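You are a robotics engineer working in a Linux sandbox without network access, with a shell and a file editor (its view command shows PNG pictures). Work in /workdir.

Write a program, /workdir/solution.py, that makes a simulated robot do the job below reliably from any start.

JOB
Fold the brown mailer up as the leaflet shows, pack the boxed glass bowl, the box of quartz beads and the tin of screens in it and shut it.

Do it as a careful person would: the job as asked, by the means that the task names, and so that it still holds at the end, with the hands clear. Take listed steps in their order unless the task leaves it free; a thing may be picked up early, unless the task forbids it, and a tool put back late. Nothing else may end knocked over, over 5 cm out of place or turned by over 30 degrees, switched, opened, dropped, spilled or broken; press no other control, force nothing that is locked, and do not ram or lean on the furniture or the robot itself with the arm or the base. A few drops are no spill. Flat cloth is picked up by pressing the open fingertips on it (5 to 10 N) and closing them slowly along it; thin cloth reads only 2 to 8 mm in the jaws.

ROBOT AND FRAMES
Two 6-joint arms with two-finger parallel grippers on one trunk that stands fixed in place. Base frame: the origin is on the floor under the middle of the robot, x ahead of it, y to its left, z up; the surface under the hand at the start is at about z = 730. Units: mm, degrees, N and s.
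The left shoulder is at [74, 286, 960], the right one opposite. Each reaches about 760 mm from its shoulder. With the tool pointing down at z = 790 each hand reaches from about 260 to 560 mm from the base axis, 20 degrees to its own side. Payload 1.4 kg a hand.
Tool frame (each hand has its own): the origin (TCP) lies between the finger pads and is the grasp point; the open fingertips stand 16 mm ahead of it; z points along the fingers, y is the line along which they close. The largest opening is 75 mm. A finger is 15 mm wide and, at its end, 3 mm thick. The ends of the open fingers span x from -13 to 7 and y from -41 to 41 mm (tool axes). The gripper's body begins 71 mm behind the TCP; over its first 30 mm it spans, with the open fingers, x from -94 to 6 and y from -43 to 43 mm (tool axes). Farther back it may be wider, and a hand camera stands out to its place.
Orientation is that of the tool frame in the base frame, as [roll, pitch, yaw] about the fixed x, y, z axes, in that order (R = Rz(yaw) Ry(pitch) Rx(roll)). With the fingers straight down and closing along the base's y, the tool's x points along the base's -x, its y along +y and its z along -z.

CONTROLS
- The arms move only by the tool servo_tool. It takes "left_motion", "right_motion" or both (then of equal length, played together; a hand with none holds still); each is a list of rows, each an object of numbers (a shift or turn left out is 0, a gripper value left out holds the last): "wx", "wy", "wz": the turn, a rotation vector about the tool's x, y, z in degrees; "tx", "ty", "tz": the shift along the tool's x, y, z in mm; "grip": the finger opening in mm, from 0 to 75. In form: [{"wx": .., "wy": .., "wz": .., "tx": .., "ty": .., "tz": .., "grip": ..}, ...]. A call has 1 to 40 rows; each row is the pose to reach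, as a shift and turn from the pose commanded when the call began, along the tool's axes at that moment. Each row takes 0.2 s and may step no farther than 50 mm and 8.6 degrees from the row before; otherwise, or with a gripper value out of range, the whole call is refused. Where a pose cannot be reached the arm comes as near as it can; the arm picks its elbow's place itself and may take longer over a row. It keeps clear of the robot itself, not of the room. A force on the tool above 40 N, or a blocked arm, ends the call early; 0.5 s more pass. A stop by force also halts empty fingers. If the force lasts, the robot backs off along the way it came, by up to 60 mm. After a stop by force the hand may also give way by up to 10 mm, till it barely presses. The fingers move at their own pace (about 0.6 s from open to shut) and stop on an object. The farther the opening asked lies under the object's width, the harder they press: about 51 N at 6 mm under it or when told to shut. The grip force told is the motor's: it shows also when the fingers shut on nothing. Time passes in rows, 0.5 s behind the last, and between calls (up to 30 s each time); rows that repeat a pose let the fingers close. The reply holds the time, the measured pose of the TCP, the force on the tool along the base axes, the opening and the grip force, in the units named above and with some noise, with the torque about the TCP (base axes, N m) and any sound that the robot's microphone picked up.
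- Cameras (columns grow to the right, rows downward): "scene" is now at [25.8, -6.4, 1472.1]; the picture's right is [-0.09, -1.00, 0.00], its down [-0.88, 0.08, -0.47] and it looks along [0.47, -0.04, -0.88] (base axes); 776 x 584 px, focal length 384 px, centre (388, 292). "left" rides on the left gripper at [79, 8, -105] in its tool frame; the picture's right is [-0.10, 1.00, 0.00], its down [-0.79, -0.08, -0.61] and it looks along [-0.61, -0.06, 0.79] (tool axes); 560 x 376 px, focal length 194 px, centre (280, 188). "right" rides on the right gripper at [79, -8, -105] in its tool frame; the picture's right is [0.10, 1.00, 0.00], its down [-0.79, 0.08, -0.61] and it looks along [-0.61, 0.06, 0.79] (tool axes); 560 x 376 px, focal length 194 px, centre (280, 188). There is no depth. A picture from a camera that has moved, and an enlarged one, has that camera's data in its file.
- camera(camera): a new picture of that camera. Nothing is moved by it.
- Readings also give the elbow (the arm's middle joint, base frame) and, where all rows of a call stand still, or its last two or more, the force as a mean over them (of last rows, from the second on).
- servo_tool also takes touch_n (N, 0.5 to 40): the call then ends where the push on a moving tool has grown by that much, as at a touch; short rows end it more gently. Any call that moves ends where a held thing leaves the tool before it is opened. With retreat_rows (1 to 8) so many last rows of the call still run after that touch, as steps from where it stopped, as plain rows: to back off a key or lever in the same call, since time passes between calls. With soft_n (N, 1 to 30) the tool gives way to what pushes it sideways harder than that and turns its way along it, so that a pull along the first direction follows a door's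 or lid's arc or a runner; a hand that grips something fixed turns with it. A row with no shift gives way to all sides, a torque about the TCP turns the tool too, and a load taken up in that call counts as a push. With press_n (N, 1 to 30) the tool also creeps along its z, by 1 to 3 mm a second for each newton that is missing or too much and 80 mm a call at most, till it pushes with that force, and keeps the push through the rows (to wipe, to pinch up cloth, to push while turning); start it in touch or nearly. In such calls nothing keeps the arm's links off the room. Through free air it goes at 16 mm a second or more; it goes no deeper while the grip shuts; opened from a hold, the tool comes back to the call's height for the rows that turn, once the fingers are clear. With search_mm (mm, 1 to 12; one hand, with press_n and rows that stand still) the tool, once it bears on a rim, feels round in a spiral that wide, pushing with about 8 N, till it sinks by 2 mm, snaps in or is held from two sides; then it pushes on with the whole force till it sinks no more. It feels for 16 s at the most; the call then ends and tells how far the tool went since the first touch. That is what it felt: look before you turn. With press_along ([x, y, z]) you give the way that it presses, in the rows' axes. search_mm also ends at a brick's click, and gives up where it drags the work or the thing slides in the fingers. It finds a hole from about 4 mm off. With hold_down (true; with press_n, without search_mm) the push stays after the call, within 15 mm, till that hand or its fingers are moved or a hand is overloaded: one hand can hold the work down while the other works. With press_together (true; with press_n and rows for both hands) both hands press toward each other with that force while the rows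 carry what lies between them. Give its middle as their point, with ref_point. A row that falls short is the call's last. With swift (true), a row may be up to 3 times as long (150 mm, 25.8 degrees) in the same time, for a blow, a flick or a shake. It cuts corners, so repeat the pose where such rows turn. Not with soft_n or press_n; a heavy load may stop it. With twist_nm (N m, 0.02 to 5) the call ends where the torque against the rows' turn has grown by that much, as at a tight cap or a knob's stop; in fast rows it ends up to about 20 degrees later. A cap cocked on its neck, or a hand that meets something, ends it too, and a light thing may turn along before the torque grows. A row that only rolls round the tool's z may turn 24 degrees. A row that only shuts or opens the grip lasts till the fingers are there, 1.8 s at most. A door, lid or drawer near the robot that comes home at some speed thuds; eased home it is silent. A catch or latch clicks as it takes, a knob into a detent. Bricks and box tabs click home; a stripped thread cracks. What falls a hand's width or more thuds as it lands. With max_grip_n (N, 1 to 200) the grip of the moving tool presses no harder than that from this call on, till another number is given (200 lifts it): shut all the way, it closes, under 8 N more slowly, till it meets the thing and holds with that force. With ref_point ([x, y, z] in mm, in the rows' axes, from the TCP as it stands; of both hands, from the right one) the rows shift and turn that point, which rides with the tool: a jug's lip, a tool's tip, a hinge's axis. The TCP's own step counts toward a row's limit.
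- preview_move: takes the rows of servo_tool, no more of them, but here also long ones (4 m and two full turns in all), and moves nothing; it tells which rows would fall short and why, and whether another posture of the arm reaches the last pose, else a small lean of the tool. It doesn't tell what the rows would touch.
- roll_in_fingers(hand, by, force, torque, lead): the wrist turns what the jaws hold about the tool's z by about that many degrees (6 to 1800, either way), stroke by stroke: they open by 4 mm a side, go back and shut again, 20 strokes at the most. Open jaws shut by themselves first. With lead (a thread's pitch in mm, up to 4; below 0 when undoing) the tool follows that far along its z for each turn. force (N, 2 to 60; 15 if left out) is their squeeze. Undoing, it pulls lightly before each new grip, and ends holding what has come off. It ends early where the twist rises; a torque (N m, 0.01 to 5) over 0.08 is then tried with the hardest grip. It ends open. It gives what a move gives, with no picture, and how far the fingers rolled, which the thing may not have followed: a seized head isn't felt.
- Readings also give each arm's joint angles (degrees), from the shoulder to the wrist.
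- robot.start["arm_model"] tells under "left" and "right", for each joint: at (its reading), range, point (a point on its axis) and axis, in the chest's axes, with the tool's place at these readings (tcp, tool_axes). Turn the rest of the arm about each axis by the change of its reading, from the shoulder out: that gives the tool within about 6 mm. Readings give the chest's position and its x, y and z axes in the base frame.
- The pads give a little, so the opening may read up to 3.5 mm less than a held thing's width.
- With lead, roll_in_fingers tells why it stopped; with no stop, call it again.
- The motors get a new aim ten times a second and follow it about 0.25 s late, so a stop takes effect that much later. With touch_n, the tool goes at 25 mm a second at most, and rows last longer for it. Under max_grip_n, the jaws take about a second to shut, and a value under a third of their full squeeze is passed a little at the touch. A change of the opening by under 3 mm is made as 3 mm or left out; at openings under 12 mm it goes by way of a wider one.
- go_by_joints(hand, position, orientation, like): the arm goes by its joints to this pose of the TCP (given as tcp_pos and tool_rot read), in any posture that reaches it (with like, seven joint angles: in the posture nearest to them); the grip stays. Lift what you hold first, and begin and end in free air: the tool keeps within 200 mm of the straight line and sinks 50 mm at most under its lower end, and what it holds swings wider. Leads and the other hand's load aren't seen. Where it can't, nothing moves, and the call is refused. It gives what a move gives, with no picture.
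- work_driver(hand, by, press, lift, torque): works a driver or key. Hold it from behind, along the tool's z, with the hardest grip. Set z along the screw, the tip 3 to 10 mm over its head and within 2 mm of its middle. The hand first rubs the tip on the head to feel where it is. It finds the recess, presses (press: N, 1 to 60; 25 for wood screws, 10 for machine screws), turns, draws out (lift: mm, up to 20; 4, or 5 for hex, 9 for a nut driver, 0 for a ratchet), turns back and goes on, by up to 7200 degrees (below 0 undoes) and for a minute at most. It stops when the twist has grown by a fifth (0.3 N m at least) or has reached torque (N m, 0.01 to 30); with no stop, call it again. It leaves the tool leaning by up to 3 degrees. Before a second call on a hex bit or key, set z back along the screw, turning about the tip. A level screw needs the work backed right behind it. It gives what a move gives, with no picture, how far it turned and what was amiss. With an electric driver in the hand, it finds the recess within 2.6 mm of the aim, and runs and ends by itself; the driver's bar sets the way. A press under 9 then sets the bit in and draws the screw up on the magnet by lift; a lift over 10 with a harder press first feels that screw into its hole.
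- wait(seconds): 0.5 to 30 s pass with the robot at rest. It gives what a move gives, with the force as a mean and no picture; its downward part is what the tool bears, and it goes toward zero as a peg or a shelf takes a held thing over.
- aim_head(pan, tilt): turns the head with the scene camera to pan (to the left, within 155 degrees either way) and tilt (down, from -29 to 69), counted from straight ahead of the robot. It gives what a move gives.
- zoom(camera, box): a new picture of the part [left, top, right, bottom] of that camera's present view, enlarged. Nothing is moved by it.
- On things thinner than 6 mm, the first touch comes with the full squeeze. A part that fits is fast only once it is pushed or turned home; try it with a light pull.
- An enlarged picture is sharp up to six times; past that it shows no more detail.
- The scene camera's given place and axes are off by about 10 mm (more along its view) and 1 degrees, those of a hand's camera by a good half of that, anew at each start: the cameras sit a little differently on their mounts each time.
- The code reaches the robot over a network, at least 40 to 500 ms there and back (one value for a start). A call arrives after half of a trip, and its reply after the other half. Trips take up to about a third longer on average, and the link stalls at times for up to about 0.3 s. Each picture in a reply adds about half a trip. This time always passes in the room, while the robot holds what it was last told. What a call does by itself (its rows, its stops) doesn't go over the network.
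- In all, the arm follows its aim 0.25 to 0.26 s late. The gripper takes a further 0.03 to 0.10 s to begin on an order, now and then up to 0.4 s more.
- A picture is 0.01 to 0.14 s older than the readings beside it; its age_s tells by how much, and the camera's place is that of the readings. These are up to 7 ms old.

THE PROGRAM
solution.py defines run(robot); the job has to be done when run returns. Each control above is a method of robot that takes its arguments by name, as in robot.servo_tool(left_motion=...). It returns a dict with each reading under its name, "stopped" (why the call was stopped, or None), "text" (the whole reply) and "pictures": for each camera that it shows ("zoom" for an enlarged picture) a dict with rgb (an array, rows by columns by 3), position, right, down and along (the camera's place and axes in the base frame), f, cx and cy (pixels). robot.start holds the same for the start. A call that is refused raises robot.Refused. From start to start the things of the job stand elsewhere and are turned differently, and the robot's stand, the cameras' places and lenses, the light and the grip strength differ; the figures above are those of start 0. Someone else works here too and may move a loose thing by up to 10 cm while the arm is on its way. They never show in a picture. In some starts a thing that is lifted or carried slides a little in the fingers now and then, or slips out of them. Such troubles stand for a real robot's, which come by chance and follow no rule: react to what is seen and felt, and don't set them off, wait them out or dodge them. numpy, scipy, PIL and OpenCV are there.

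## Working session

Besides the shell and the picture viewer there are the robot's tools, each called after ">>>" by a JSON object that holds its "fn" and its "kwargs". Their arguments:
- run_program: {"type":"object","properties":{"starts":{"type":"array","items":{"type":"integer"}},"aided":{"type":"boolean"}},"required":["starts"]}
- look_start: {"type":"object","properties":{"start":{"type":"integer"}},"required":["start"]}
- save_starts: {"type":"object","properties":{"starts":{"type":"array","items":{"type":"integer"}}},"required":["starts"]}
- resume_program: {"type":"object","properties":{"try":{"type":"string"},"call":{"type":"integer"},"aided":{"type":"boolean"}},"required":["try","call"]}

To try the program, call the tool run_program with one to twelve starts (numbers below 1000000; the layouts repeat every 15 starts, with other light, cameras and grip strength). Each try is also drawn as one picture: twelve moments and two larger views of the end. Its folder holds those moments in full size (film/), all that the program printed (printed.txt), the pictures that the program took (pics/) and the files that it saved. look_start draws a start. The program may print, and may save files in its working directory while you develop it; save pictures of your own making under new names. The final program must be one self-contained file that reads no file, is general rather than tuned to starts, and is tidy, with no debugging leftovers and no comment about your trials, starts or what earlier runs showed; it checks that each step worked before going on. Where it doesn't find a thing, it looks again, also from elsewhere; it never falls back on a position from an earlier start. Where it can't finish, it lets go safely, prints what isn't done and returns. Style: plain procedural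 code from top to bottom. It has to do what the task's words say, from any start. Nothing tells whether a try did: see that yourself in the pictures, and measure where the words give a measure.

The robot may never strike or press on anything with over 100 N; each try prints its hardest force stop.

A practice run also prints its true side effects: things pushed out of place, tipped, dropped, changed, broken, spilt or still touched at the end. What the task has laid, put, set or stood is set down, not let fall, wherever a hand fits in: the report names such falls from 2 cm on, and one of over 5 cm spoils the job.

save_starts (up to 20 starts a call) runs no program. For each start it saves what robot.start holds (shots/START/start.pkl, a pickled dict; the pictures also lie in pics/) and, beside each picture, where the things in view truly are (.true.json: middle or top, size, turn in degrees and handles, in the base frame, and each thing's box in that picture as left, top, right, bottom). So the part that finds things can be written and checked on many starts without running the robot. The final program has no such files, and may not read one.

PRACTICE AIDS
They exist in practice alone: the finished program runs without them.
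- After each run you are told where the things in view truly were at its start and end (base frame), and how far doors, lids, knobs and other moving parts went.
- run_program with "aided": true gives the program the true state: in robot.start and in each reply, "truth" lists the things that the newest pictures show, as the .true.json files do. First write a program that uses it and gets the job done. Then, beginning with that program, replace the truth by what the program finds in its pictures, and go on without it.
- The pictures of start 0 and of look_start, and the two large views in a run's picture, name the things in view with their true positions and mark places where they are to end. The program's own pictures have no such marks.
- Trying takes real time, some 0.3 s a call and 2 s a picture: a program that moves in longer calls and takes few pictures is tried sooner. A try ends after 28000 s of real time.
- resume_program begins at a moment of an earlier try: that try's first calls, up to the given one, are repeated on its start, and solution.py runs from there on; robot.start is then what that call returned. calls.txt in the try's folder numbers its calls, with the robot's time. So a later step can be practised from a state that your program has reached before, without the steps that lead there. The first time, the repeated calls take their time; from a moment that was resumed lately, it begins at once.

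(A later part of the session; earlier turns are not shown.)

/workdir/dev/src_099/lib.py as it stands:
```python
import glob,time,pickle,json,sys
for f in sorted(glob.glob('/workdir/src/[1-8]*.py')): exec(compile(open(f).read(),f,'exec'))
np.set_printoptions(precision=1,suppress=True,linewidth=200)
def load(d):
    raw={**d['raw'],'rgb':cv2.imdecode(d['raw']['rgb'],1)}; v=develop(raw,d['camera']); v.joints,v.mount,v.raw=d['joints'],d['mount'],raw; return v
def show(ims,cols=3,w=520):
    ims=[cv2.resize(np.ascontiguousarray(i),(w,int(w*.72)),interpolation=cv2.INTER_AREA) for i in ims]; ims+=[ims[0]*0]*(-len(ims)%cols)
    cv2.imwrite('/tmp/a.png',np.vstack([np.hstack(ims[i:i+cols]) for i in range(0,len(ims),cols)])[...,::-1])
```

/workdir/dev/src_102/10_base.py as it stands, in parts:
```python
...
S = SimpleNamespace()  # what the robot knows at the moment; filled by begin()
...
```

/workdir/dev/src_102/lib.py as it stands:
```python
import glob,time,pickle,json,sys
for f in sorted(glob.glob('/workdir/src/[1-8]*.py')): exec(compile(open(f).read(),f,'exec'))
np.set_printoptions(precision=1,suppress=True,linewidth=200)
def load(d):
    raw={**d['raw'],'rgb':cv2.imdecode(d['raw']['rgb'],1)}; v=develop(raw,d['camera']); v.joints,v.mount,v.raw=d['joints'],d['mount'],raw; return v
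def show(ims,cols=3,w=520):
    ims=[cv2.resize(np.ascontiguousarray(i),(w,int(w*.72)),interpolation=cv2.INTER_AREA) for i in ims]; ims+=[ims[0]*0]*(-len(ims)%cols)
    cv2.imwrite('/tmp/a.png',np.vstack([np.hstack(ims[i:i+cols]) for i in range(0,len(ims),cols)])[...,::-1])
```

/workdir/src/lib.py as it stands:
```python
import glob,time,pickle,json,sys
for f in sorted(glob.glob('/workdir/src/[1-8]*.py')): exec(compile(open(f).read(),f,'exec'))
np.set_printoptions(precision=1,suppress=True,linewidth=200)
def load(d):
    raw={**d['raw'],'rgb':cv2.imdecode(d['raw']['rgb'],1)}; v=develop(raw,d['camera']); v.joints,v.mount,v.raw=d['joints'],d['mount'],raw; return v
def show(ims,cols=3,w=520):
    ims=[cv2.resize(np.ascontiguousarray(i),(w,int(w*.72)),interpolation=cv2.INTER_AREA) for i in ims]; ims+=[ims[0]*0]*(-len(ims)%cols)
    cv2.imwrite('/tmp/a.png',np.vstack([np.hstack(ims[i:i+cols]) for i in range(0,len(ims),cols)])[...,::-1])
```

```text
truly, at the end (base frame, mm): brown mailer middle [404.0, 12.0, 731.0], turned -90.0 degrees; brown mailer right wall top middle [405.0, -83.0, 795.0], turned to 86.4 degrees (shut 90.0, open 0.0); brown mailer left wall top middle [403.0, 107.0, 795.0], turned to 90.1 degrees (shut 90.0, open 0.0); brown mailer right outer wall middle [405.0, -87.0, 763.0], turned to 89.6 degrees (shut 90.0, open 0.0); brown mailer right front ear middle [371.0, -83.0, 762.0], turned to 89.5 degrees (shut 90.0, open 0.0); brown mailer left outer wall middle [403.0, 111.0, 763.0], turned to 89.6 degrees (shut 90.0, open 0.0); brown mailer right inner wall middle [405.0, -79.0, 764.0], turned to 92.9 degrees (shut 90.0, open 0.0); brown mailer right lid wing middle [405.0, -75.0, 769.0], turned to 91.0 degrees (shut 90.0, open 0.0); brown mailer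 left front ear middle [369.0, 107.0, 762.0], turned to 89.5 degrees (shut 90.0, open 0.0); brown mailer left lid wing middle [404.0, 99.0, 769.0], turned to 91.0 degrees (shut 90.0, open 0.0); brown mailer left inner wall middle [403.0, 103.0, 763.0], turned to 89.3 degrees (shut 90.0, open 0.0); brown mailer lid middle [404.0, 12.0, 792.0], turned to 91.0 degrees (shut 90.0, open 0.0); brown mailer front wall middle [342.0, 11.0, 763.0], turned to 89.2 degrees (shut 90.0, open 0.0); brown mailer tuck flap middle [345.0, 12.0, 762.0], turned to 88.6 degrees (shut 90.0, open 0.0); mailer leaflet middle [649.0, -285.0, 863.0], turned -90.0 degrees; brown mailer back wall middle [465.0, 13.0, 763.0], turned to 91.2 degrees (shut 90.0, open 0.0)
truly, parts that move: brown mailer front wall turns from 90 (shut) to 0 (open) degrees: 0 at the start, 0 to 146.8 on the way, 89.2 at the end; brown mailer left front ear turns from 90 (shut) to 0 (open) degrees: -0 at the start, -27.9 to 147.7 on the way, 89.5 at the end; brown mailer right front ear turns from 90 (shut) to 0 (open) degrees: -0 at the start, -27.9 to 154.1 on the way, 89.5 at the end; brown mailer left outer wall turns from 90 (shut) to 0 (open) degrees: 0 at the start, 0 to 90.4 on the way, 89.6 at the end; brown mailer right outer wall turns from 90 (shut) to 0 (open) degrees: 0 at the start, -0.1 to 90.4 on the way, 89.6 at the end; brown mailer right inner wall turns from 90 (shut) to 0 (open) degrees: 0 at the start, -0.3 to 111.6 on the way, 92.9 at the end; brown mailer right wall top turns from 90 (shut) to 0 (open) degrees: 0 at the start, -0.3 to 98.8 on the way, 86.4 at the end; brown mailer left wall top turns from 90 (shut) to 0 (open) degrees: 0 at the start, -0.3 to 99 on the way, 90.1 at the end
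The mailer is folded, packed and shut.

start 91: the program ran to its end; ended at 1170 s after 474 calls; force stops 0; side effects: none; picture: runs/103_start91/film.png
truly, at the start (base frame, mm): brown mailer middle [407.0, 173.0, 731.0], turned -86.0 degrees; boxed glass bowl middle [403.0, -142.0, 742.0], turned -22.0 degrees; brown mailer inside top [411.0, 173.0, 733.0], turned -86.0 degrees; box of quartz beads middle [305.0, -279.0, 739.0], turned -134.0 degrees; tin of screens middle [254.0, -45.0, 739.0], turned -123.0 degrees; brown mailer front wall middle [314.0, 166.0, 731.0], turned to 0.0 degrees (shut 90.0, open 0.0); brown mailer right front ear middle [324.0, 44.0, 731.0], turned to -0.0 degrees (shut 90.0, open 0.0); brown mailer right outer wall middle [417.0, 43.0, 731.0], turned to 0.0 degrees (shut 90.0, open 0.0); brown mailer back wall middle [500.0, 179.0, 731.0], turned to -0.0 degrees (shut 90.0, open 0.0); brown mailer right wall top middle [419.0, 8.0, 731.0], turned to 0.0 degrees (shut 90.0, open 0.0); brown mailer right inner wall middle [422.0, -26.0, 731.0], turned to 0.0 degrees (shut 90.0, open 0.0); brown mailer right back ear middle [507.0, 57.0, 731.0], turned to 0.0 degrees (shut 90.0, open 0.0); brown mailer left front ear middle [307.0, 288.0, 731.0], turned to -0.0 degrees (shut 90.0, open 0.0); mailer leaflet middle [580.0, -273.0, 863.0], turned -88.0 degrees; brown mailer left outer wall middle [397.0, 302.0, 731.0], turned to 0.0 degrees (shut 90.0, open 0.0); brown mailer left wall top middle [395.0, 337.0, 731.0], turned to 0.0 degrees (shut 90.0, open 0.0)
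truly, at the end (base frame, mm): brown mailer middle [399.0, 18.0, 731.0], turned -91.0 degrees; brown mailer left wall top middle [400.0, 113.0, 795.0], turned to 89.4 degrees (shut 90.0, open 0.0); brown mailer right wall top middle [398.0, -77.0, 795.0], turned to 87.8 degrees (shut 90.0, open 0.0); brown mailer left outer wall middle [400.0, 117.0, 763.0], turned to 89.6 degrees (shut 90.0, open 0.0); brown mailer right outer wall middle [398.0, -80.0, 763.0], turned to 89.6 degrees (shut 90.0, open 0.0); brown mailer right front ear middle [364.0, -76.0, 762.0], turned to 89.5 degrees (shut 90.0, open 0.0); brown mailer left inner wall middle [400.0, 110.0, 764.0], turned to 89.9 degrees (shut 90.0, open 0.0); brown mailer left lid wing middle [401.0, 105.0, 769.0], turned to 91.3 degrees (shut 90.0, open 0.0); brown mailer left front ear middle [366.0, 114.0, 762.0], turned to 89.5 degrees (shut 90.0, open 0.0); brown mailer right inner wall middle [398.0, -73.0, 764.0], turned to 91.5 degrees (shut 90.0, open 0.0); brown mailer right lid wing middle [399.0, -68.0, 769.0], turned to 91.1 degrees (shut 90.0, open 0.0); mailer leaflet middle [581.0, -273.0, 863.0], turned -88.0 degrees; brown mailer lid middle [400.0, 18.0, 792.0], turned to 91.2 degrees (shut 90.0, open 0.0); brown mailer front wall middle [337.0, 19.0, 763.0], turned to 89.3 degrees (shut 90.0, open 0.0); brown mailer tuck flap middle [340.0, 19.0, 762.0], turned to 88.4 degrees (shut 90.0, open 0.0); brown mailer back wall middle [460.0, 18.0, 763.0], turned to 91.0 degrees (shut 90.0, open 0.0)
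truly, parts that move: brown mailer front wall turns from 90 (shut) to 0 (open) degrees: 0 at the start, 0 to 147.2 on the way, 89.3 at the end; brown mailer right front ear turns from 90 (shut) to 0 (open) degrees: -0 at the start, -28.6 to 147.6 on the way, 89.5 at the end; brown mailer right outer wall turns from 90 (shut) to 0 (open) degrees: 0 at the start, 0 to 90.3 on the way, 89.6 at the end; brown mailer back wall turns from 90 (shut) to 0 (open) degrees: -0 at the start, -0 to 132.5 on the way, 91 at the end; brown mailer right wall top turns from 90 (shut) to 0 (open) degrees: 0 at the start, 0 to 98.2 on the way, 87.8 at the end; brown mailer right inner wall turns from 90 (shut) to 0 (open) degrees: 0 at the start, 0 to 104.8 on the way, 91.5 at the end; brown mailer right back ear turns from 90 (shut) to 0 (open) degrees: 0 at the start, 0 to 146.4 on the way, 89.6 at the end; brown mailer left front ear turns from 90 (shut) to 0 (open) degrees: -0 at the start, -28.6 to 149.4 on the way, 89.5 at the end
The mailer is folded, packed and shut.

start 92: the program ran to its end; ended at 1249 s after 496 calls; force stops 0; side effects: none; picture: runs/103_start92/film.png
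truly, at the start (base frame, mm): brown mailer middle [489.0, 275.0, 731.0], turned -74.0 degrees; boxed glass bowl middle [507.0, -167.0, 742.0], turned 54.0 degrees; brown mailer inside top [493.0, 276.0, 733.0], turned -74.0 degrees; box of quartz beads middle [413.0, -118.0, 739.0], turned -29.0 degrees; tin of screens middle [433.0, 16.0, 739.0], turned 64.0 degrees; brown mailer front wall middle [400.0, 250.0, 731.0], turned to 0.0 degrees (shut 90.0, open 0.0); brown mailer right front ear middle [435.0, 132.0, 731.0], turned to -0.0 degrees (shut 90.0, open 0.0); brown mailer left front ear middle [367.0, 367.0, 731.0], turned to -0.0 degrees (shut 90.0, open 0.0); brown mailer right outer wall middle [525.0, 150.0, 731.0], turned to 0.0 degrees (shut 90.0, open 0.0); brown mailer left outer wall middle [453.0, 400.0, 731.0], turned to 0.0 degrees (shut 90.0, open 0.0); brown mailer right inner wall middle [545.0, 84.0, 731.0], turned to 0.0 degrees (shut 90.0, open 0.0); brown mailer right wall top middle [535.0, 117.0, 731.0], turned to 0.0 degrees (shut 90.0, open 0.0); brown mailer left wall top middle [444.0, 434.0, 731.0], turned to 0.0 degrees (shut 90.0, open 0.0); brown mailer left inner wall middle [434.0, 467.0, 731.0], turned to 0.0 degrees (shut 90.0, open 0.0); brown mailer back wall middle [579.0, 301.0, 731.0], turned to -0.0 degrees (shut 90.0, open 0.0); brown mailer right back ear middle [611.0, 183.0, 731.0], turned to 0.0 degrees (shut 90.0, open 0.0)
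truly, at the end (base frame, mm): brown mailer middle [409.0, 9.0, 731.0], turned -86.0 degrees; brown mailer left wall top middle [403.0, 104.0, 795.0], turned to 88.9 degrees (shut 90.0, open 0.0); brown mailer right wall top middle [415.0, -86.0, 795.0], turned to 86.8 degrees (shut 90.0, open 0.0); brown mailer left outer wall middle [403.0, 108.0, 763.0], turned to 89.6 degrees (shut 90.0, open 0.0); brown mailer right outer wall middle [415.0, -89.0, 763.0], turned to 89.6 degrees (shut 90.0, open 0.0); brown mailer right front ear middle [380.0, -88.0, 762.0], turned to 89.5 degrees (shut 90.0, open 0.0); brown mailer left front ear middle [369.0, 102.0, 762.0], turned to 89.5 degrees (shut 90.0, open 0.0); brown mailer left inner wall middle [403.0, 100.0, 764.0], turned to 90.4 degrees (shut 90.0, open 0.0); brown mailer left lid wing middle [404.0, 96.0, 769.0], turned to 91.0 degrees (shut 90.0, open 0.0); brown mailer right inner wall middle [415.0, -82.0, 764.0], turned to 92.5 degrees (shut 90.0, open 0.0); brown mailer right lid wing middle [414.0, -77.0, 769.0], turned to 91.3 degrees (shut 90.0, open 0.0); brown mailer lid middle [409.0, 9.0, 792.0], turned to 91.0 degrees (shut 90.0, open 0.0); brown mailer front wall middle [347.0, 5.0, 763.0], turned to 89.2 degrees (shut 90.0, open 0.0); brown mailer tuck flap middle [350.0, 6.0, 762.0], turned to 88.6 degrees (shut 90.0, open 0.0); brown mailer back wall middle [470.0, 13.0, 763.0], turned to 91.2 degrees (shut 90.0, open 0.0); mailer leaflet middle [692.0, -168.0, 863.0], turned -87.0 degrees
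truly, parts that move: brown mailer front wall turns from 90 (shut) to 0 (open) degrees: 0 at the start, 0 to 147.4 on the way, 89.2 at the end; brown mailer right front ear turns from 90 (shut) to 0 (open) degrees: -0 at the start, -29.6 to 149.9 on the way, 89.5 at the end; brown mailer left front ear turns from 90 (shut) to 0 (open) degrees: -0 at the start, -29.6 to 146.7 on the way, 89.5 at the end; brown mailer right outer wall turns from 90 (shut) to 0 (open) degrees: 0 at the start, 0 to 90.4 on the way, 89.6 at the end; brown mailer left outer wall turns from 90 (shut) to 0 (open) degrees: 0 at the start, 0 to 90.3 on the way, 89.6 at the end; brown mailer right inner wall turns from 90 (shut) to 0 (open) degrees: 0 at the start, -0.1 to 111.1 on the way, 92.5 at the end; brown mailer right wall top turns from 90 (shut) to 0 (open) degrees: 0 at the start, 0 to 99 on the way, 86.8 at the end; brown mailer left wall top turns from 90 (shut) to 0 (open) degrees: 0 at the start, -1.7 to 99.4 on the way, 88.9 at the end
While trying to set the tin of screens aside: the right hand missed the tin of screens
The mailer is folded, packed and shut.

start 93: the program ran to its end; ended at 1258 s after 503 calls; force stops 0; side effects: none; picture: runs/103_start93/film.png
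truly, at the start (base frame, mm): brown mailer middle [480.0, 261.0, 731.0], turned -92.0 degrees; boxed glass bowl middle [568.0, -59.0, 742.0], turned 50.0 degrees; brown mailer inside top [484.0, 261.0, 733.0], turned -92.0 degrees; box of quartz beads middle [457.0, -166.0, 739.0], turned 57.0 degrees; tin of screens middle [415.0, -41.0, 739.0], turned 77.0 degrees; brown mailer front wall middle [388.0, 264.0, 731.0], turned to 0.0 degrees (shut 90.0, open 0.0); brown mailer right front ear middle [385.0, 142.0, 731.0], turned to -0.0 degrees (shut 90.0, open 0.0); brown mailer left front ear middle [393.0, 386.0, 731.0], turned to -0.0 degrees (shut 90.0, open 0.0); brown mailer right outer wall middle [476.0, 131.0, 731.0], turned to 0.0 degrees (shut 90.0, open 0.0); brown mailer right wall top middle [475.0, 96.0, 731.0], turned to 0.0 degrees (shut 90.0, open 0.0); brown mailer left outer wall middle [485.0, 391.0, 731.0], turned to 0.0 degrees (shut 90.0, open 0.0); brown mailer right inner wall middle [474.0, 62.0, 731.0], turned to 0.0 degrees (shut 90.0, open 0.0); brown mailer back wall middle [573.0, 258.0, 731.0], turned to -0.0 degrees (shut 90.0, open 0.0); brown mailer left wall top middle [486.0, 426.0, 731.0], turned to 0.0 degrees (shut 90.0, open 0.0); brown mailer right back ear middle [568.0, 136.0, 731.0], turned to 0.0 degrees (shut 90.0, open 0.0); brown mailer left inner wall middle [487.0, 460.0, 731.0], turned to 0.0 degrees (shut 90.0, open 0.0)
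truly, at the end (base frame, mm): brown mailer middle [411.0, 11.0, 731.0], turned -89.0 degrees; brown mailer left wall top middle [409.0, 106.0, 794.0], turned to 91.7 degrees (shut 90.0, open 0.0); brown mailer right wall top middle [412.0, -84.0, 795.0], turned to 86.6 degrees (shut 90.0, open 0.0); brown mailer left outer wall middle [409.0, 109.0, 763.0], turned to 89.6 degrees (shut 90.0, open 0.0); brown mailer right outer wall middle [413.0, -88.0, 763.0], turned to 89.6 degrees (shut 90.0, open 0.0); brown mailer right front ear middle [378.0, -85.0, 762.0], turned to 89.5 degrees (shut 90.0, open 0.0); brown mailer left lid wing middle [410.0, 98.0, 769.0], turned to 90.1 degrees (shut 90.0, open 0.0); brown mailer left inner wall middle [409.0, 102.0, 763.0], turned to 87.6 degrees (shut 90.0, open 0.0); brown mailer right inner wall middle [412.0, -80.0, 764.0], turned to 92.7 degrees (shut 90.0, open 0.0); brown mailer right lid wing middle [413.0, -76.0, 769.0], turned to 91.1 degrees (shut 90.0, open 0.0); brown mailer lid middle [411.0, 11.0, 792.0], turned to 91.1 degrees (shut 90.0, open 0.0); brown mailer front wall middle [349.0, 10.0, 763.0], turned to 89.2 degrees (shut 90.0, open 0.0); brown mailer tuck flap middle [352.0, 10.0, 762.0], turned to 88.5 degrees (shut 90.0, open 0.0); brown mailer back wall middle [472.0, 12.0, 763.0], turned to 91.1 degrees (shut 90.0, open 0.0); mailer leaflet middle [767.0, -126.0, 863.0], turned -88.0 degrees
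truly, parts that move: brown mailer front wall turns from 90 (shut) to 0 (open) degrees: 0 at the start, -0.1 to 146.9 on the way, 89.2 at the end; brown mailer right front ear turns from 90 (shut) to 0 (open) degrees: -0 at the start, -27.9 to 149.3 on the way, 89.5 at the end; brown mailer left front ear turns from 90 (shut) to 0 (open) degrees: -0 at the start, -27.9 to 147.6 on the way, 89.5 at the end; brown mailer right outer wall turns from 90 (shut) to 0 (open) degrees: 0 at the start, -0.1 to 90.3 on the way, 89.6 at the end; brown mailer right wall top turns from 90 (shut) to 0 (open) degrees: 0 at the start, -0.3 to 98.6 on the way, 86.6 at the end; brown mailer left outer wall turns from 90 (shut) to 0 (open) degrees: 0 at the start, 0 to 90 on the way, 89.6 at the end; brown mailer right inner wall turns from 90 (shut) to 0 (open) degrees: 0 at the start, 0 to 111.8 on the way, 92.7 at the end; brown mailer back wall turns from 90 (shut) to 0 (open) degrees: -0 at the start, -0 to 132.4 on the way, 91.1 at the end
The mailer is folded, packed and shut.

start 94: the program ran to its end; ended at 1304 s after 516 calls; force stops 1, the hardest at 45 N; side effects: none; picture: runs/103_start94/film.png
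truly, at the start (base frame, mm): brown mailer middle [439.0, 262.0, 731.0], turned -30.0 degrees; boxed glass bowl middle [525.0, -83.0, 742.0], turned 131.0 degrees; brown mailer inside top [441.0, 266.0, 733.0], turned -30.0 degrees; box of quartz beads middle [339.0, 0.0, 739.0], turned 45.0 degrees; tin of screens middle [424.0, -84.0, 739.0], turned -62.0 degrees; brown mailer left front ear middle [287.0, 245.0, 731.0], turned to -0.0 degrees (shut 90.0, open 0.0); brown mailer left outer wall middle [327.0, 328.0, 731.0], turned to 0.0 degrees (shut 90.0, open 0.0); brown mailer left wall top middle [297.0, 345.0, 731.0], turned to 0.0 degrees (shut 90.0, open 0.0); brown mailer front wall middle [393.0, 182.0, 731.0], turned to 0.0 degrees (shut 90.0, open 0.0); brown mailer left inner wall middle [267.0, 362.0, 731.0], turned to 0.0 degrees (shut 90.0, open 0.0); brown mailer left back ear middle [380.0, 403.0, 731.0], turned to 0.0 degrees (shut 90.0, open 0.0); brown mailer back wall middle [486.0, 343.0, 731.0], turned to 0.0 degrees (shut 90.0, open 0.0); brown mailer right front ear middle [499.0, 121.0, 731.0], turned to -0.0 degrees (shut 90.0, open 0.0); brown mailer right outer wall middle [552.0, 197.0, 731.0], turned to 0.0 degrees (shut 90.0, open 0.0); brown mailer left lid wing middle [437.0, 478.0, 731.0], turned to 0.0 degrees (shut 90.0, open 0.0); brown mailer right wall top middle [582.0, 179.0, 731.0], turned to 0.0 degrees (shut 90.0, open 0.0)
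truly, at the end (base frame, mm): brown mailer middle [398.0, 8.0, 731.0], turned -88.0 degrees; brown mailer right wall top middle [400.0, -87.0, 795.0], turned to 86.0 degrees (shut 90.0, open 0.0); brown mailer left wall top middle [395.0, 103.0, 794.0], turned to 90.6 degrees (shut 90.0, open 0.0); brown mailer right outer wall middle [401.0, -90.0, 763.0], turned to 89.6 degrees (shut 90.0, open 0.0); brown mailer left outer wall middle [395.0, 107.0, 763.0], turned to 89.6 degrees (shut 90.0, open 0.0); brown mailer right front ear middle [366.0, -88.0, 762.0], turned to 89.5 degrees (shut 90.0, open 0.0); brown mailer right inner wall middle [400.0, -83.0, 764.0], turned to 93.4 degrees (shut 90.0, open 0.0); brown mailer right lid wing middle [401.0, -78.0, 769.0], turned to 91.1 degrees (shut 90.0, open 0.0); brown mailer left lid wing middle [396.0, 95.0, 769.0], turned to 91.1 degrees (shut 90.0, open 0.0); brown mailer left inner wall middle [395.0, 100.0, 763.0], turned to 88.7 degrees (shut 90.0, open 0.0); brown mailer left front ear middle [361.0, 102.0, 762.0], turned to 89.5 degrees (shut 90.0, open 0.0); brown mailer lid middle [398.0, 8.0, 792.0], turned to 91.1 degrees (shut 90.0, open 0.0); brown mailer front wall middle [336.0, 7.0, 763.0], turned to 89.3 degrees (shut 90.0, open 0.0); brown mailer tuck flap middle [339.0, 7.0, 762.0], turned to 88.5 degrees (shut 90.0, open 0.0); brown mailer back wall middle [459.0, 10.0, 763.0], turned to 91.1 degrees (shut 90.0, open 0.0); mailer leaflet middle [686.0, -126.0, 863.0], turned -89.0 degrees
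truly, parts that move: brown mailer left front ear turns from 90 (shut) to 0 (open) degrees: -0 at the start, -21.2 to 149.4 on the way, 89.5 at the end; brown mailer left outer wall turns from 90 (shut) to 0 (open) degrees: 0 at the start, 0 to 90.4 on the way, 89.6 at the end; brown mailer left wall top turns from 90 (shut) to 0 (open) degrees: 0 at the start, -1.5 to 99.4 on the way, 90.6 at the end; brown mailer front wall turns from 90 (shut) to 0 (open) degrees: 0 at the start, 0 to 144 on the way, 89.3 at the end; brown mailer left inner wall turns from 90 (shut) to 0 (open) degrees: 0 at the start, -1.4 to 109.2 on the way, 88.7 at the end; brown mailer left back ear turns from 90 (shut) to 0 (open) degrees: 0 at the start, 0 to 141.3 on the way, 89.6 at the end; brown mailer back wall turns from 90 (shut) to 0 (open) degrees: 0 at the start, 0 to 133.2 on the way, 91.1 at the end; brown mailer right front ear turns from 90 (shut) to 0 (open) degrees: -0 at the start, -21.2 to 149 on the way, 89.5 at the end
While trying to set the box of quartz beads aside: the arm was stopped: stopped in row 1 (right hand): the force on the tool passed its limit at 45 N (the readings are from after the stop); the commanded pose is now the measured one
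The mailer is folded, packed and shut.

start 100: the program ran to its end; ended at 1167 s after 462 calls; force stops 0; side effects: none; picture: runs/103_start100/film.png
truly, at the start (base frame, mm): brown mailer middle [417.0, 142.0, 731.0], turned -74.0 degrees; boxed glass bowl middle [483.0, -265.0, 742.0], turned 2.0 degrees; brown mailer inside top [421.0, 143.0, 733.0], turned -74.0 degrees; box of quartz beads middle [467.0, -162.0, 739.0], turned -78.0 degrees; tin of screens middle [392.0, -131.0, 739.0], turned 7.0 degrees; brown mailer front wall middle [328.0, 117.0, 731.0], turned to 0.0 degrees (shut 90.0, open 0.0); brown mailer left front ear middle [296.0, 235.0, 731.0], turned to -0.0 degrees (shut 90.0, open 0.0); brown mailer right front ear middle [362.0, 0.0, 731.0], turned to -0.0 degrees (shut 90.0, open 0.0); brown mailer left outer wall middle [382.0, 267.0, 731.0], turned to 0.0 degrees (shut 90.0, open 0.0); brown mailer right outer wall middle [452.0, 17.0, 731.0], turned to 0.0 degrees (shut 90.0, open 0.0); brown mailer left wall top middle [372.0, 301.0, 731.0], turned to 0.0 degrees (shut 90.0, open 0.0); brown mailer back wall middle [507.0, 168.0, 731.0], turned to -0.0 degrees (shut 90.0, open 0.0); brown mailer right wall top middle [462.0, -16.0, 731.0], turned to 0.0 degrees (shut 90.0, open 0.0); brown mailer left inner wall middle [363.0, 334.0, 731.0], turned to 0.0 degrees (shut 90.0, open 0.0); brown mailer left back ear middle [472.0, 285.0, 731.0], turned to 0.0 degrees (shut 90.0, open 0.0); brown mailer right inner wall middle [471.0, -49.0, 731.0], turned to 0.0 degrees (shut 90.0, open 0.0)
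truly, at the end (base frame, mm): brown mailer middle [388.0, 132.0, 731.0], turned -84.0 degrees; boxed glass bowl middle [483.0, -265.0, 742.0], turned 2.0 degrees; brown mailer inside top [392.0, 132.0, 733.0], turned -84.0 degrees; box of quartz beads middle [394.0, -375.0, 739.0], turned 180.0 degrees; tin of screens middle [366.0, -266.0, 739.0], turned 81.0 degrees; brown mailer left inner wall middle [367.0, 327.0, 755.0], turned to -0.2 degrees (shut 90.0, open 0.0); brown mailer left lid wing middle [468.0, 251.0, 852.0], turned to 0.0 degrees (shut 90.0, open 0.0); brown mailer right inner wall middle [409.0, -62.0, 760.0], turned to -0.1 degrees (shut 90.0, open 0.0); brown mailer left wall top middle [371.0, 294.0, 747.0], turned to -0.2 degrees (shut 90.0, open 0.0); brown mailer right wall top middle [405.0, -31.0, 745.0], turned to 13.8 degrees (shut 90.0, open 0.0); brown mailer left outer wall middle [374.0, 260.0, 739.0], turned to 13.8 degrees (shut 90.0, open 0.0); brown mailer left front ear middle [343.0, 224.0, 763.0], turned to 87.3 degrees (shut 90.0, open 0.0); brown mailer right lid wing middle [492.0, 32.0, 852.0], turned to -0.3 degrees (shut 90.0, open 0.0); brown mailer left back ear middle [420.0, 235.0, 768.0], turned to 80.5 degrees (shut 90.0, open 0.0); brown mailer right outer wall middle [402.0, 3.0, 738.0], turned to 11.2 degrees (shut 90.0, open 0.0); brown mailer right front ear middle [363.0, 34.0, 763.0], turned to 90.5 degrees (shut 90.0, open 0.0)
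truly, parts that move: brown mailer front wall turns from 90 (shut) to 0 (open) degrees: 0 at the start, 0 to 146.8 on the way, 87.9 at the end; brown mailer left front ear turns from 90 (shut) to 0 (open) degrees: -0 at the start, -27.9 to 150.6 on the way, 87.3 at the end; brown mailer right front ear turns from 90 (shut) to 0 (open) degrees: -0 at the start, -27.9 to 154.6 on the way, 90.5 at the end; brown mailer left outer wall turns from 90 (shut) to 0 (open) degrees: 0 at the start, 0 to 36.1 on the way, 13.8 at the end; brown mailer right outer wall turns from 90 (shut) to 0 (open) degrees: 0 at the start, 0 to 34.7 on the way, 11.2 at the end; brown mailer left wall top turns from 90 (shut) to 0 (open) degrees: 0 at the start, -0.2 to 0.2 on the way, -0.2 at the end; brown mailer back wall turns from 90 (shut) to 0 (open) degrees: -0 at the start, -0 to 132.2 on the way, 89.3 at the end; brown mailer right wall top turns from 90 (shut) to 0 (open) degrees: 0 at the start, 0 to 26.8 on the way, 13.8 at the end
Not done: could not lock the right side wall, nor do what follows it.

start 102: the program ran to its end; ended at 1385 s after 498 calls; force stops 0; side effects: none; picture: runs/103_start102/film.png
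truly, at the start (base frame, mm): brown mailer middle [398.0, 228.0, 731.0], turned -90.0 degrees; boxed glass bowl middle [428.0, -71.0, 742.0], turned 102.0 degrees; brown mailer inside top [402.0, 228.0, 733.0], turned -90.0 degrees; box of quartz beads middle [275.0, -102.0, 739.0], turned -177.0 degrees; tin of screens middle [429.0, -168.0, 739.0], turned -132.0 degrees; brown mailer right inner wall middle [398.0, 29.0, 731.0], turned to 0.0 degrees (shut 90.0, open 0.0); brown mailer right wall top middle [398.0, 63.0, 731.0], turned to 0.0 degrees (shut 90.0, open 0.0); brown mailer right front ear middle [306.0, 106.0, 731.0], turned to -0.0 degrees (shut 90.0, open 0.0); brown mailer front wall middle [305.0, 228.0, 731.0], turned to 0.0 degrees (shut 90.0, open 0.0); brown mailer right outer wall middle [398.0, 98.0, 731.0], turned to 0.0 degrees (shut 90.0, open 0.0); brown mailer right back ear middle [490.0, 105.0, 731.0], turned to 0.0 degrees (shut 90.0, open 0.0); brown mailer left front ear middle [307.0, 350.0, 731.0], turned to -0.0 degrees (shut 90.0, open 0.0); brown mailer back wall middle [491.0, 228.0, 731.0], turned to -0.0 degrees (shut 90.0, open 0.0); brown mailer left outer wall middle [398.0, 358.0, 731.0], turned to 0.0 degrees (shut 90.0, open 0.0); mailer leaflet middle [639.0, -184.0, 863.0], turned -90.0 degrees; brown mailer left wall top middle [398.0, 393.0, 731.0], turned to 0.0 degrees (shut 90.0, open 0.0)
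truly, at the end (base frame, mm): brown mailer middle [414.0, 11.0, 731.0], turned -89.0 degrees; brown mailer right wall top middle [415.0, -84.0, 795.0], turned to 86.1 degrees (shut 90.0, open 0.0); brown mailer left wall top middle [413.0, 106.0, 795.0], turned to 89.8 degrees (shut 90.0, open 0.0); brown mailer right outer wall middle [415.0, -87.0, 763.0], turned to 89.6 degrees (shut 90.0, open 0.0); brown mailer left outer wall middle [413.0, 110.0, 763.0], turned to 89.6 degrees (shut 90.0, open 0.0); brown mailer right front ear middle [381.0, -84.0, 762.0], turned to 89.5 degrees (shut 90.0, open 0.0); brown mailer left front ear middle [379.0, 106.0, 762.0], turned to 89.5 degrees (shut 90.0, open 0.0); brown mailer right inner wall middle [415.0, -80.0, 764.0], turned to 93.2 degrees (shut 90.0, open 0.0); brown mailer right lid wing middle [415.0, -76.0, 769.0], turned to 91.1 degrees (shut 90.0, open 0.0); brown mailer left lid wing middle [414.0, 98.0, 769.0], turned to 91.0 degrees (shut 90.0, open 0.0); brown mailer left inner wall middle [413.0, 102.0, 764.0], turned to 89.5 degrees (shut 90.0, open 0.0); mailer leaflet middle [639.0, -184.0, 863.0], turned -90.0 degrees; brown mailer lid middle [414.0, 11.0, 792.0], turned to 91.0 degrees (shut 90.0, open 0.0); brown mailer front wall middle [352.0, 10.0, 763.0], turned to 89.2 degrees (shut 90.0, open 0.0); brown mailer tuck flap middle [355.0, 10.0, 762.0], turned to 88.6 degrees (shut 90.0, open 0.0); brown mailer back wall middle [475.0, 12.0, 763.0], turned to 91.2 degrees (shut 90.0, open 0.0)
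truly, parts that move: brown mailer right inner wall turns from 90 (shut) to 0 (open) degrees: 0 at the start, 0 to 111.2 on the way, 93.2 at the end; brown mailer right wall top turns from 90 (shut) to 0 (open) degrees: 0 at the start, -0.2 to 98.7 on the way, 86.1 at the end; brown mailer right front ear turns from 90 (shut) to 0 (open) degrees: -0 at the start, -29.9 to 147.7 on the way, 89.5 at the end; brown mailer front wall turns from 90 (shut) to 0 (open) degrees: 0 at the start, 0 to 147.4 on the way, 89.2 at the end; brown mailer right outer wall turns from 90 (shut) to 0 (open) degrees: 0 at the start, 0 to 90.4 on the way, 89.6 at the end; brown mailer right back ear turns from 90 (shut) to 0 (open) degrees: 0 at the start, 0 to 145.7 on the way, 89.5 at the end; brown mailer left front ear turns from 90 (shut) to 0 (open) degrees: -0 at the start, -29.9 to 147.9 on the way, 89.5 at the end; brown mailer back wall turns from 90 (shut) to 0 (open) degrees: -0 at the start, -0 to 132.2 on the way, 91.2 at the end
The mailer is folded, packed and shut.
```

```bash
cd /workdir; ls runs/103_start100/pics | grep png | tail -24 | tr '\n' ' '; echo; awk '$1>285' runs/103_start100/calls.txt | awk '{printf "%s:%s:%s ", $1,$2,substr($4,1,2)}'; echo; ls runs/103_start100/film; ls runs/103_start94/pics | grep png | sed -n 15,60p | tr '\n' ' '
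```

```text
118_zoom.png 122_left.png 125_left.png 129_left.png 132_left.png 136_left.png 141_right.png 144_right.png 148_right.png 151_right.png 155_right.png 192_zoom.png 198_zoom.png 215_zoom.png 232_zoom.png 254_zoom.png 276_zoom.png 294_zoom.png 313_zoom.png 332_zoom.png 341_zoom.png 401_zoom.png 461_zoom.png 521_zoom.png 
286:734.7:se 287:736.9:se 288:738.3:se 289:743.7:se 290:745.3:se 291:745.6:zo 292:750.5:se 293:752.0:se 294:754.1:se 295:759.5:se 296:760.9:se 297:763.5:se 298:765.3:se 299:767.5:se 300:768.5:se 301:770.3:se 302:774.6:se 303:777.2:se 304:785.4:se 305:792.7:se 306:795.3:se 307:797.1:se 308:799.9:se 309:801.3:se 310:803.9:se 311:805.7:se 312:808.5:se 313:809.9:se 314:812.5:se 315:814.3:se 316:817.1:se 317:818.5:se 318:821.1:se 319:822.9:se 320:825.7:se 321:827.1:se 322:829.7:se 323:831.5:se 324:834.4:se 325:835.8:se 326:838.4:se 327:840.2:se 328:843.0:se 329:844.4:se 330:847.0:se 331:848.8:se 332:851.6:se 333:853.0:se 334:855.6:se 335:857.4:se 336:860.2:se 337:861.6:se 338:863.0:se 339:864.4:se 340:868.0:se 341:869.2:se 342:872.8:se 343:874.8:se 344:876.8:se 345:878.2:se 346:883.5:se 347:886.0:se 348:886.3:zo 349:891.3:se 350:892.7:se 351:894.9:se 352:900.1:se 353:901.5:se 354:904.1:se 355:905.9:se 356:908.1:se 357:909.1:se 358:910.9:se 359:915.2:se 360:917.8:se 361:926.1:se 362:932.9:se 363:935.5:se 364:937.3:se 365:940.6:se 366:942.0:se 367:944.6:se 368:946.4:se 369:949.8:se 370:951.2:se 371:953.8:se 372:955.6:se 373:958.4:se 374:959.8:se 375:962.4:se 376:964.2:se 377:967.0:se 378:968.4:se 379:971.0:se 380:972.8:se 381:975.6:se 382:977.0:se 383:979.6:se 384:981.4:se 385:984.2:se 386:985.6:se 387:988.2:se 388:990.0:se 389:992.9:se 390:994.3:se 391:996.9:se 392:998.7:se 393:1001.5:se 394:1002.9:se 395:1004.3:se 396:1005.7:se 397:1009.2:se 398:1010.5:se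 399:1014.3:se 400:1016.3:se 401:1018.3:se 402:1019.7:se 403:1024.9:se 404:1027.3:se 405:1027.7:zo 406:1032.5:se 407:1033.8:se 408:1036.0:se 409:1041.4:se 410:1042.8:se 411:1045.4:se 412:1047.2:se 413:1049.4:se 414:1050.4:se 415:1052.2:se 416:1056.5:se 417:1059.0:se 418:1067.1:se 419:1073.3:se 420:1075.9:se 421:1077.7:se 422:1080.5:se 423:1081.9:se 424:1084.5:se 425:1086.3:se 426:1089.2:se 427:1090.6:se 428:1093.2:se 429:1095.0:se 430:1097.8:se 431:1099.2:se 432:1101.8:se 433:1103.6:se 434:1106.4:se 435:1107.8:se 436:1110.4:se 437:1112.2:se 438:1115.0:se 439:1116.5:se 440:1119.1:se 441:1120.9:se 442:1123.7:se 443:1125.1:se 444:1127.7:se 445:1129.5:se 446:1132.3:se 447:1133.7:se 448:1136.3:se 449:1138.1:se 450:1140.9:se 451:1142.3:se 452:1143.8:se 453:1145.2:se 454:1148.6:se 455:1149.8:se 456:1153.6:se 457:1155.6:se 458:1157.6:se 459:1159.0:se 460:1164.3:se 461:1166.7:se 462:1167.0:zo 
00_0s.png
01_30s.png
02_84s.png
03_121s.png
04_173s.png
05_273s.png
06_393s.png
07_613s.png
08_721s.png
09_843s.png
10_1045s.png
11_1167s.png
047_right.png 051_right.png 054_right.png 058_right.png 061_right.png 065_right.png 068_zoom.png 071_zoom.png 072_zoom.png 073_zoom.png 077_right.png 095_zoom.png 096_zoom.png 097_zoom.png 101_zoom.png 102_zoom.png 103_zoom.png 107_right.png 121_zoom.png 123_zoom.png 124_zoom.png 128_right.png 142_zoom.png 144_zoom.png 145_zoom.png 156_zoom.png 167_zoom.png 179_zoom.png 182_left.png 185_left.png 188_left.png 192_left.png 195_left.png 200_right.png 203_right.png 206_right.png 209_right.png 213_right.png 248_zoom.png 254_zoom.png 270_zoom.png 287_zoom.png 308_zoom.png 330_zoom.png 348_zoom.png 366_zoom.png 
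```

View /workdir/runs/103_start100/film.png

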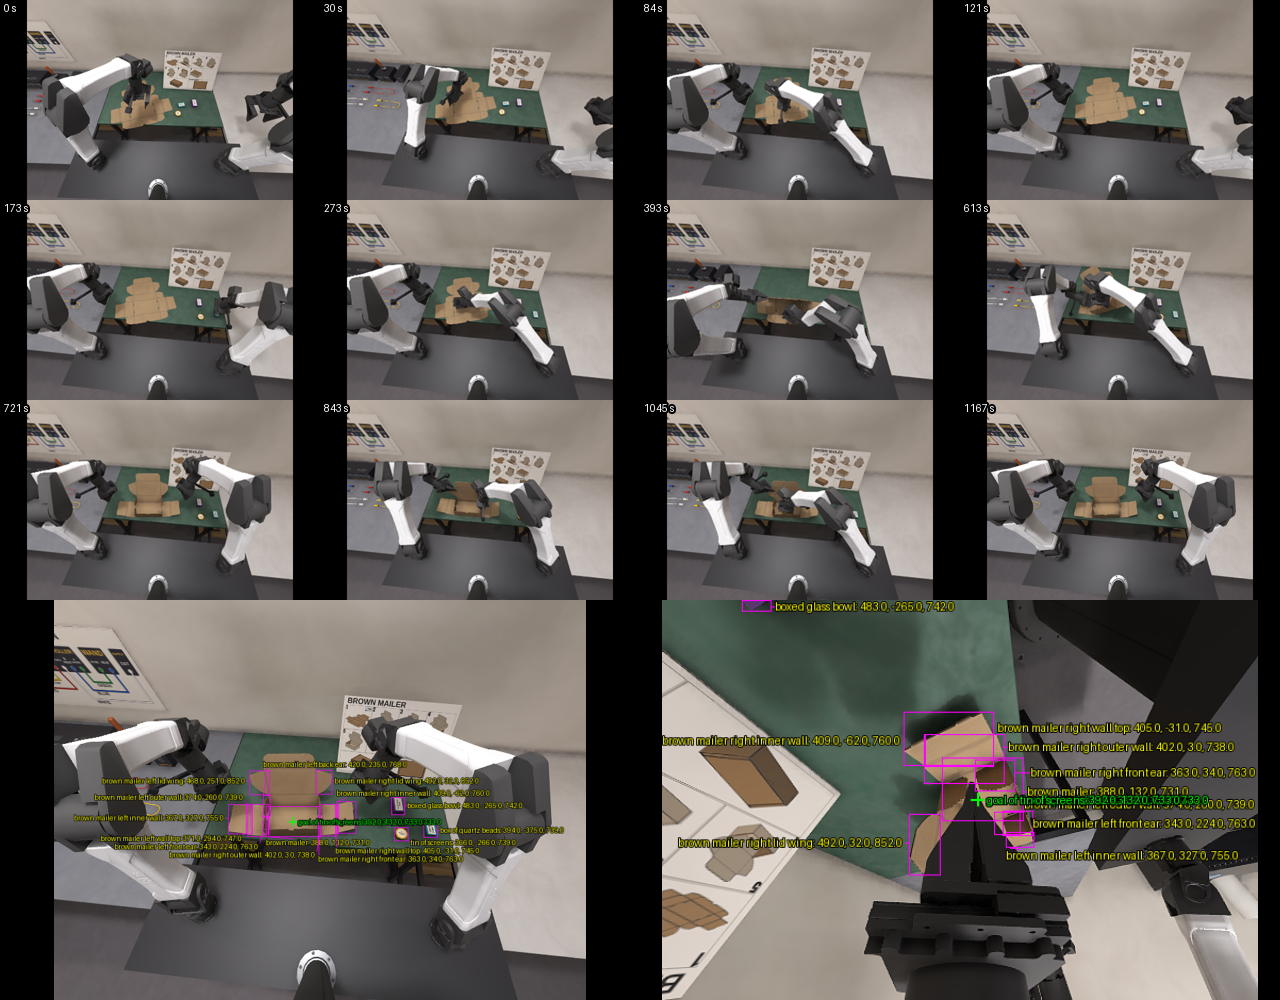

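```bash
cd /workdir; python3 - <<'E'
from PIL import Image,ImageDraw
tiles=[]
for n in ['294','313','332','341','401','461']:
    im=Image.open(f'runs/103_start100/pics/{n}_zoom.png').convert('RGB'); w,h=im.size
    im=im.resize((640,int(640*h/w))); ImageDraw.Draw(im).text((4,4),n,fill=(255,255,0)); tiles.append(im)
H=max(t.size[1] for t in tiles); S=Image.new('RGB',(1920,H*2))
for i,t in enumerate(tiles): S.paste(t,(640*(i%3),H*(i//3)))
S.save('pics/sheet.png')
E
awk '$1>225 && $1<293' runs/103_start100/calls.txt | awk '{printf "%s:%s:%s ", $1,$2,substr($4,1,2)}'; cat src/lk.py | head -40; cat runs/103_start100/pics/341_zoom.json | head -c 600
```

```text
226:584.7:se 227:586.1:se 228:588.7:se 229:591.2:se 230:591.5:zo 231:597.5:se 232:598.9:se 233:600.9:se 234:603.8:se 235:605.2:se 236:606.8:se 237:612.6:se 238:618.4:wa 239:621.0:se 240:623.0:se 241:624.0:se 242:625.4:se 243:628.0:se 244:629.4:se 245:632.7:se 246:635.6:se 247:635.9:zo 248:640.8:se 249:642.2:se 250:644.2:se 251:646.7:se 252:648.1:se 253:649.7:se 254:654.2:se 255:660.0:wa 256:662.1:se 257:664.3:se 258:665.3:se 259:666.7:se 260:669.3:se 261:670.7:se 262:673.2:se 263:674.2:go 264:677.7:se 265:678.0:zo 266:683.2:se 267:684.6:se 268:686.6:se 269:689.4:se 270:690.8:se 271:692.4:se 272:698.2:se 273:704.0:wa 274:706.4:se 275:708.5:se 276:709.5:se 277:710.9:se 278:713.5:se 279:714.9:se 280:717.5:se 281:721.0:se 282:721.3:zo 283:728.5:se 284:729.9:se 285:732.3:se 286:734.7:se 287:736.9:se 288:738.3:se 289:743.7:se 290:745.3:se 291:745.6:zo 292:750.5:se exec(open('/workdir/src/lib.py').read())
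def get(f):
    x=pickle.load(open(f,'rb')); S.__dict__.update(x['S']); S.leaflet=Leaflet(*S.leaflet); x['V']=[weigh(load(v)) for v in x['views']]
    x['free']=sorted(S.loose|{n for g in x['guesses'] for n in g}); x['true']={**S.angles,**x['ang'],**dict(zip(('x','y','yaw'),x['box']))} if x['box'] is not None else None; return x
def draw(v,st,c,im):
    B=on_table(st['x'],st['y'],st['yaw'])
    for n,T in fold(st).items(): cv2.polylines(im,[np.int32(project(v,put(B@T,np.insert(np.array(PANELS[n].outline,float),2,1.5,axis=1)))*16)],True,c,1,cv2.LINE_AA,4)
    return im
def short(n): return n[0].upper()+''.join(w[0] for w in n.split()[1:]) if ' ' in n else n
{"position": [30.7, 5.3, 1479.1], "right": [0.0694, -0.9976, 0.0], "down": [-0.8464, -0.0589, -0.5292], "along": [0.528, 0.0367, -0.8485], "f": 1180.6, "cx": 488.0, "cy": 351.6, "age_s": 0.05}
```

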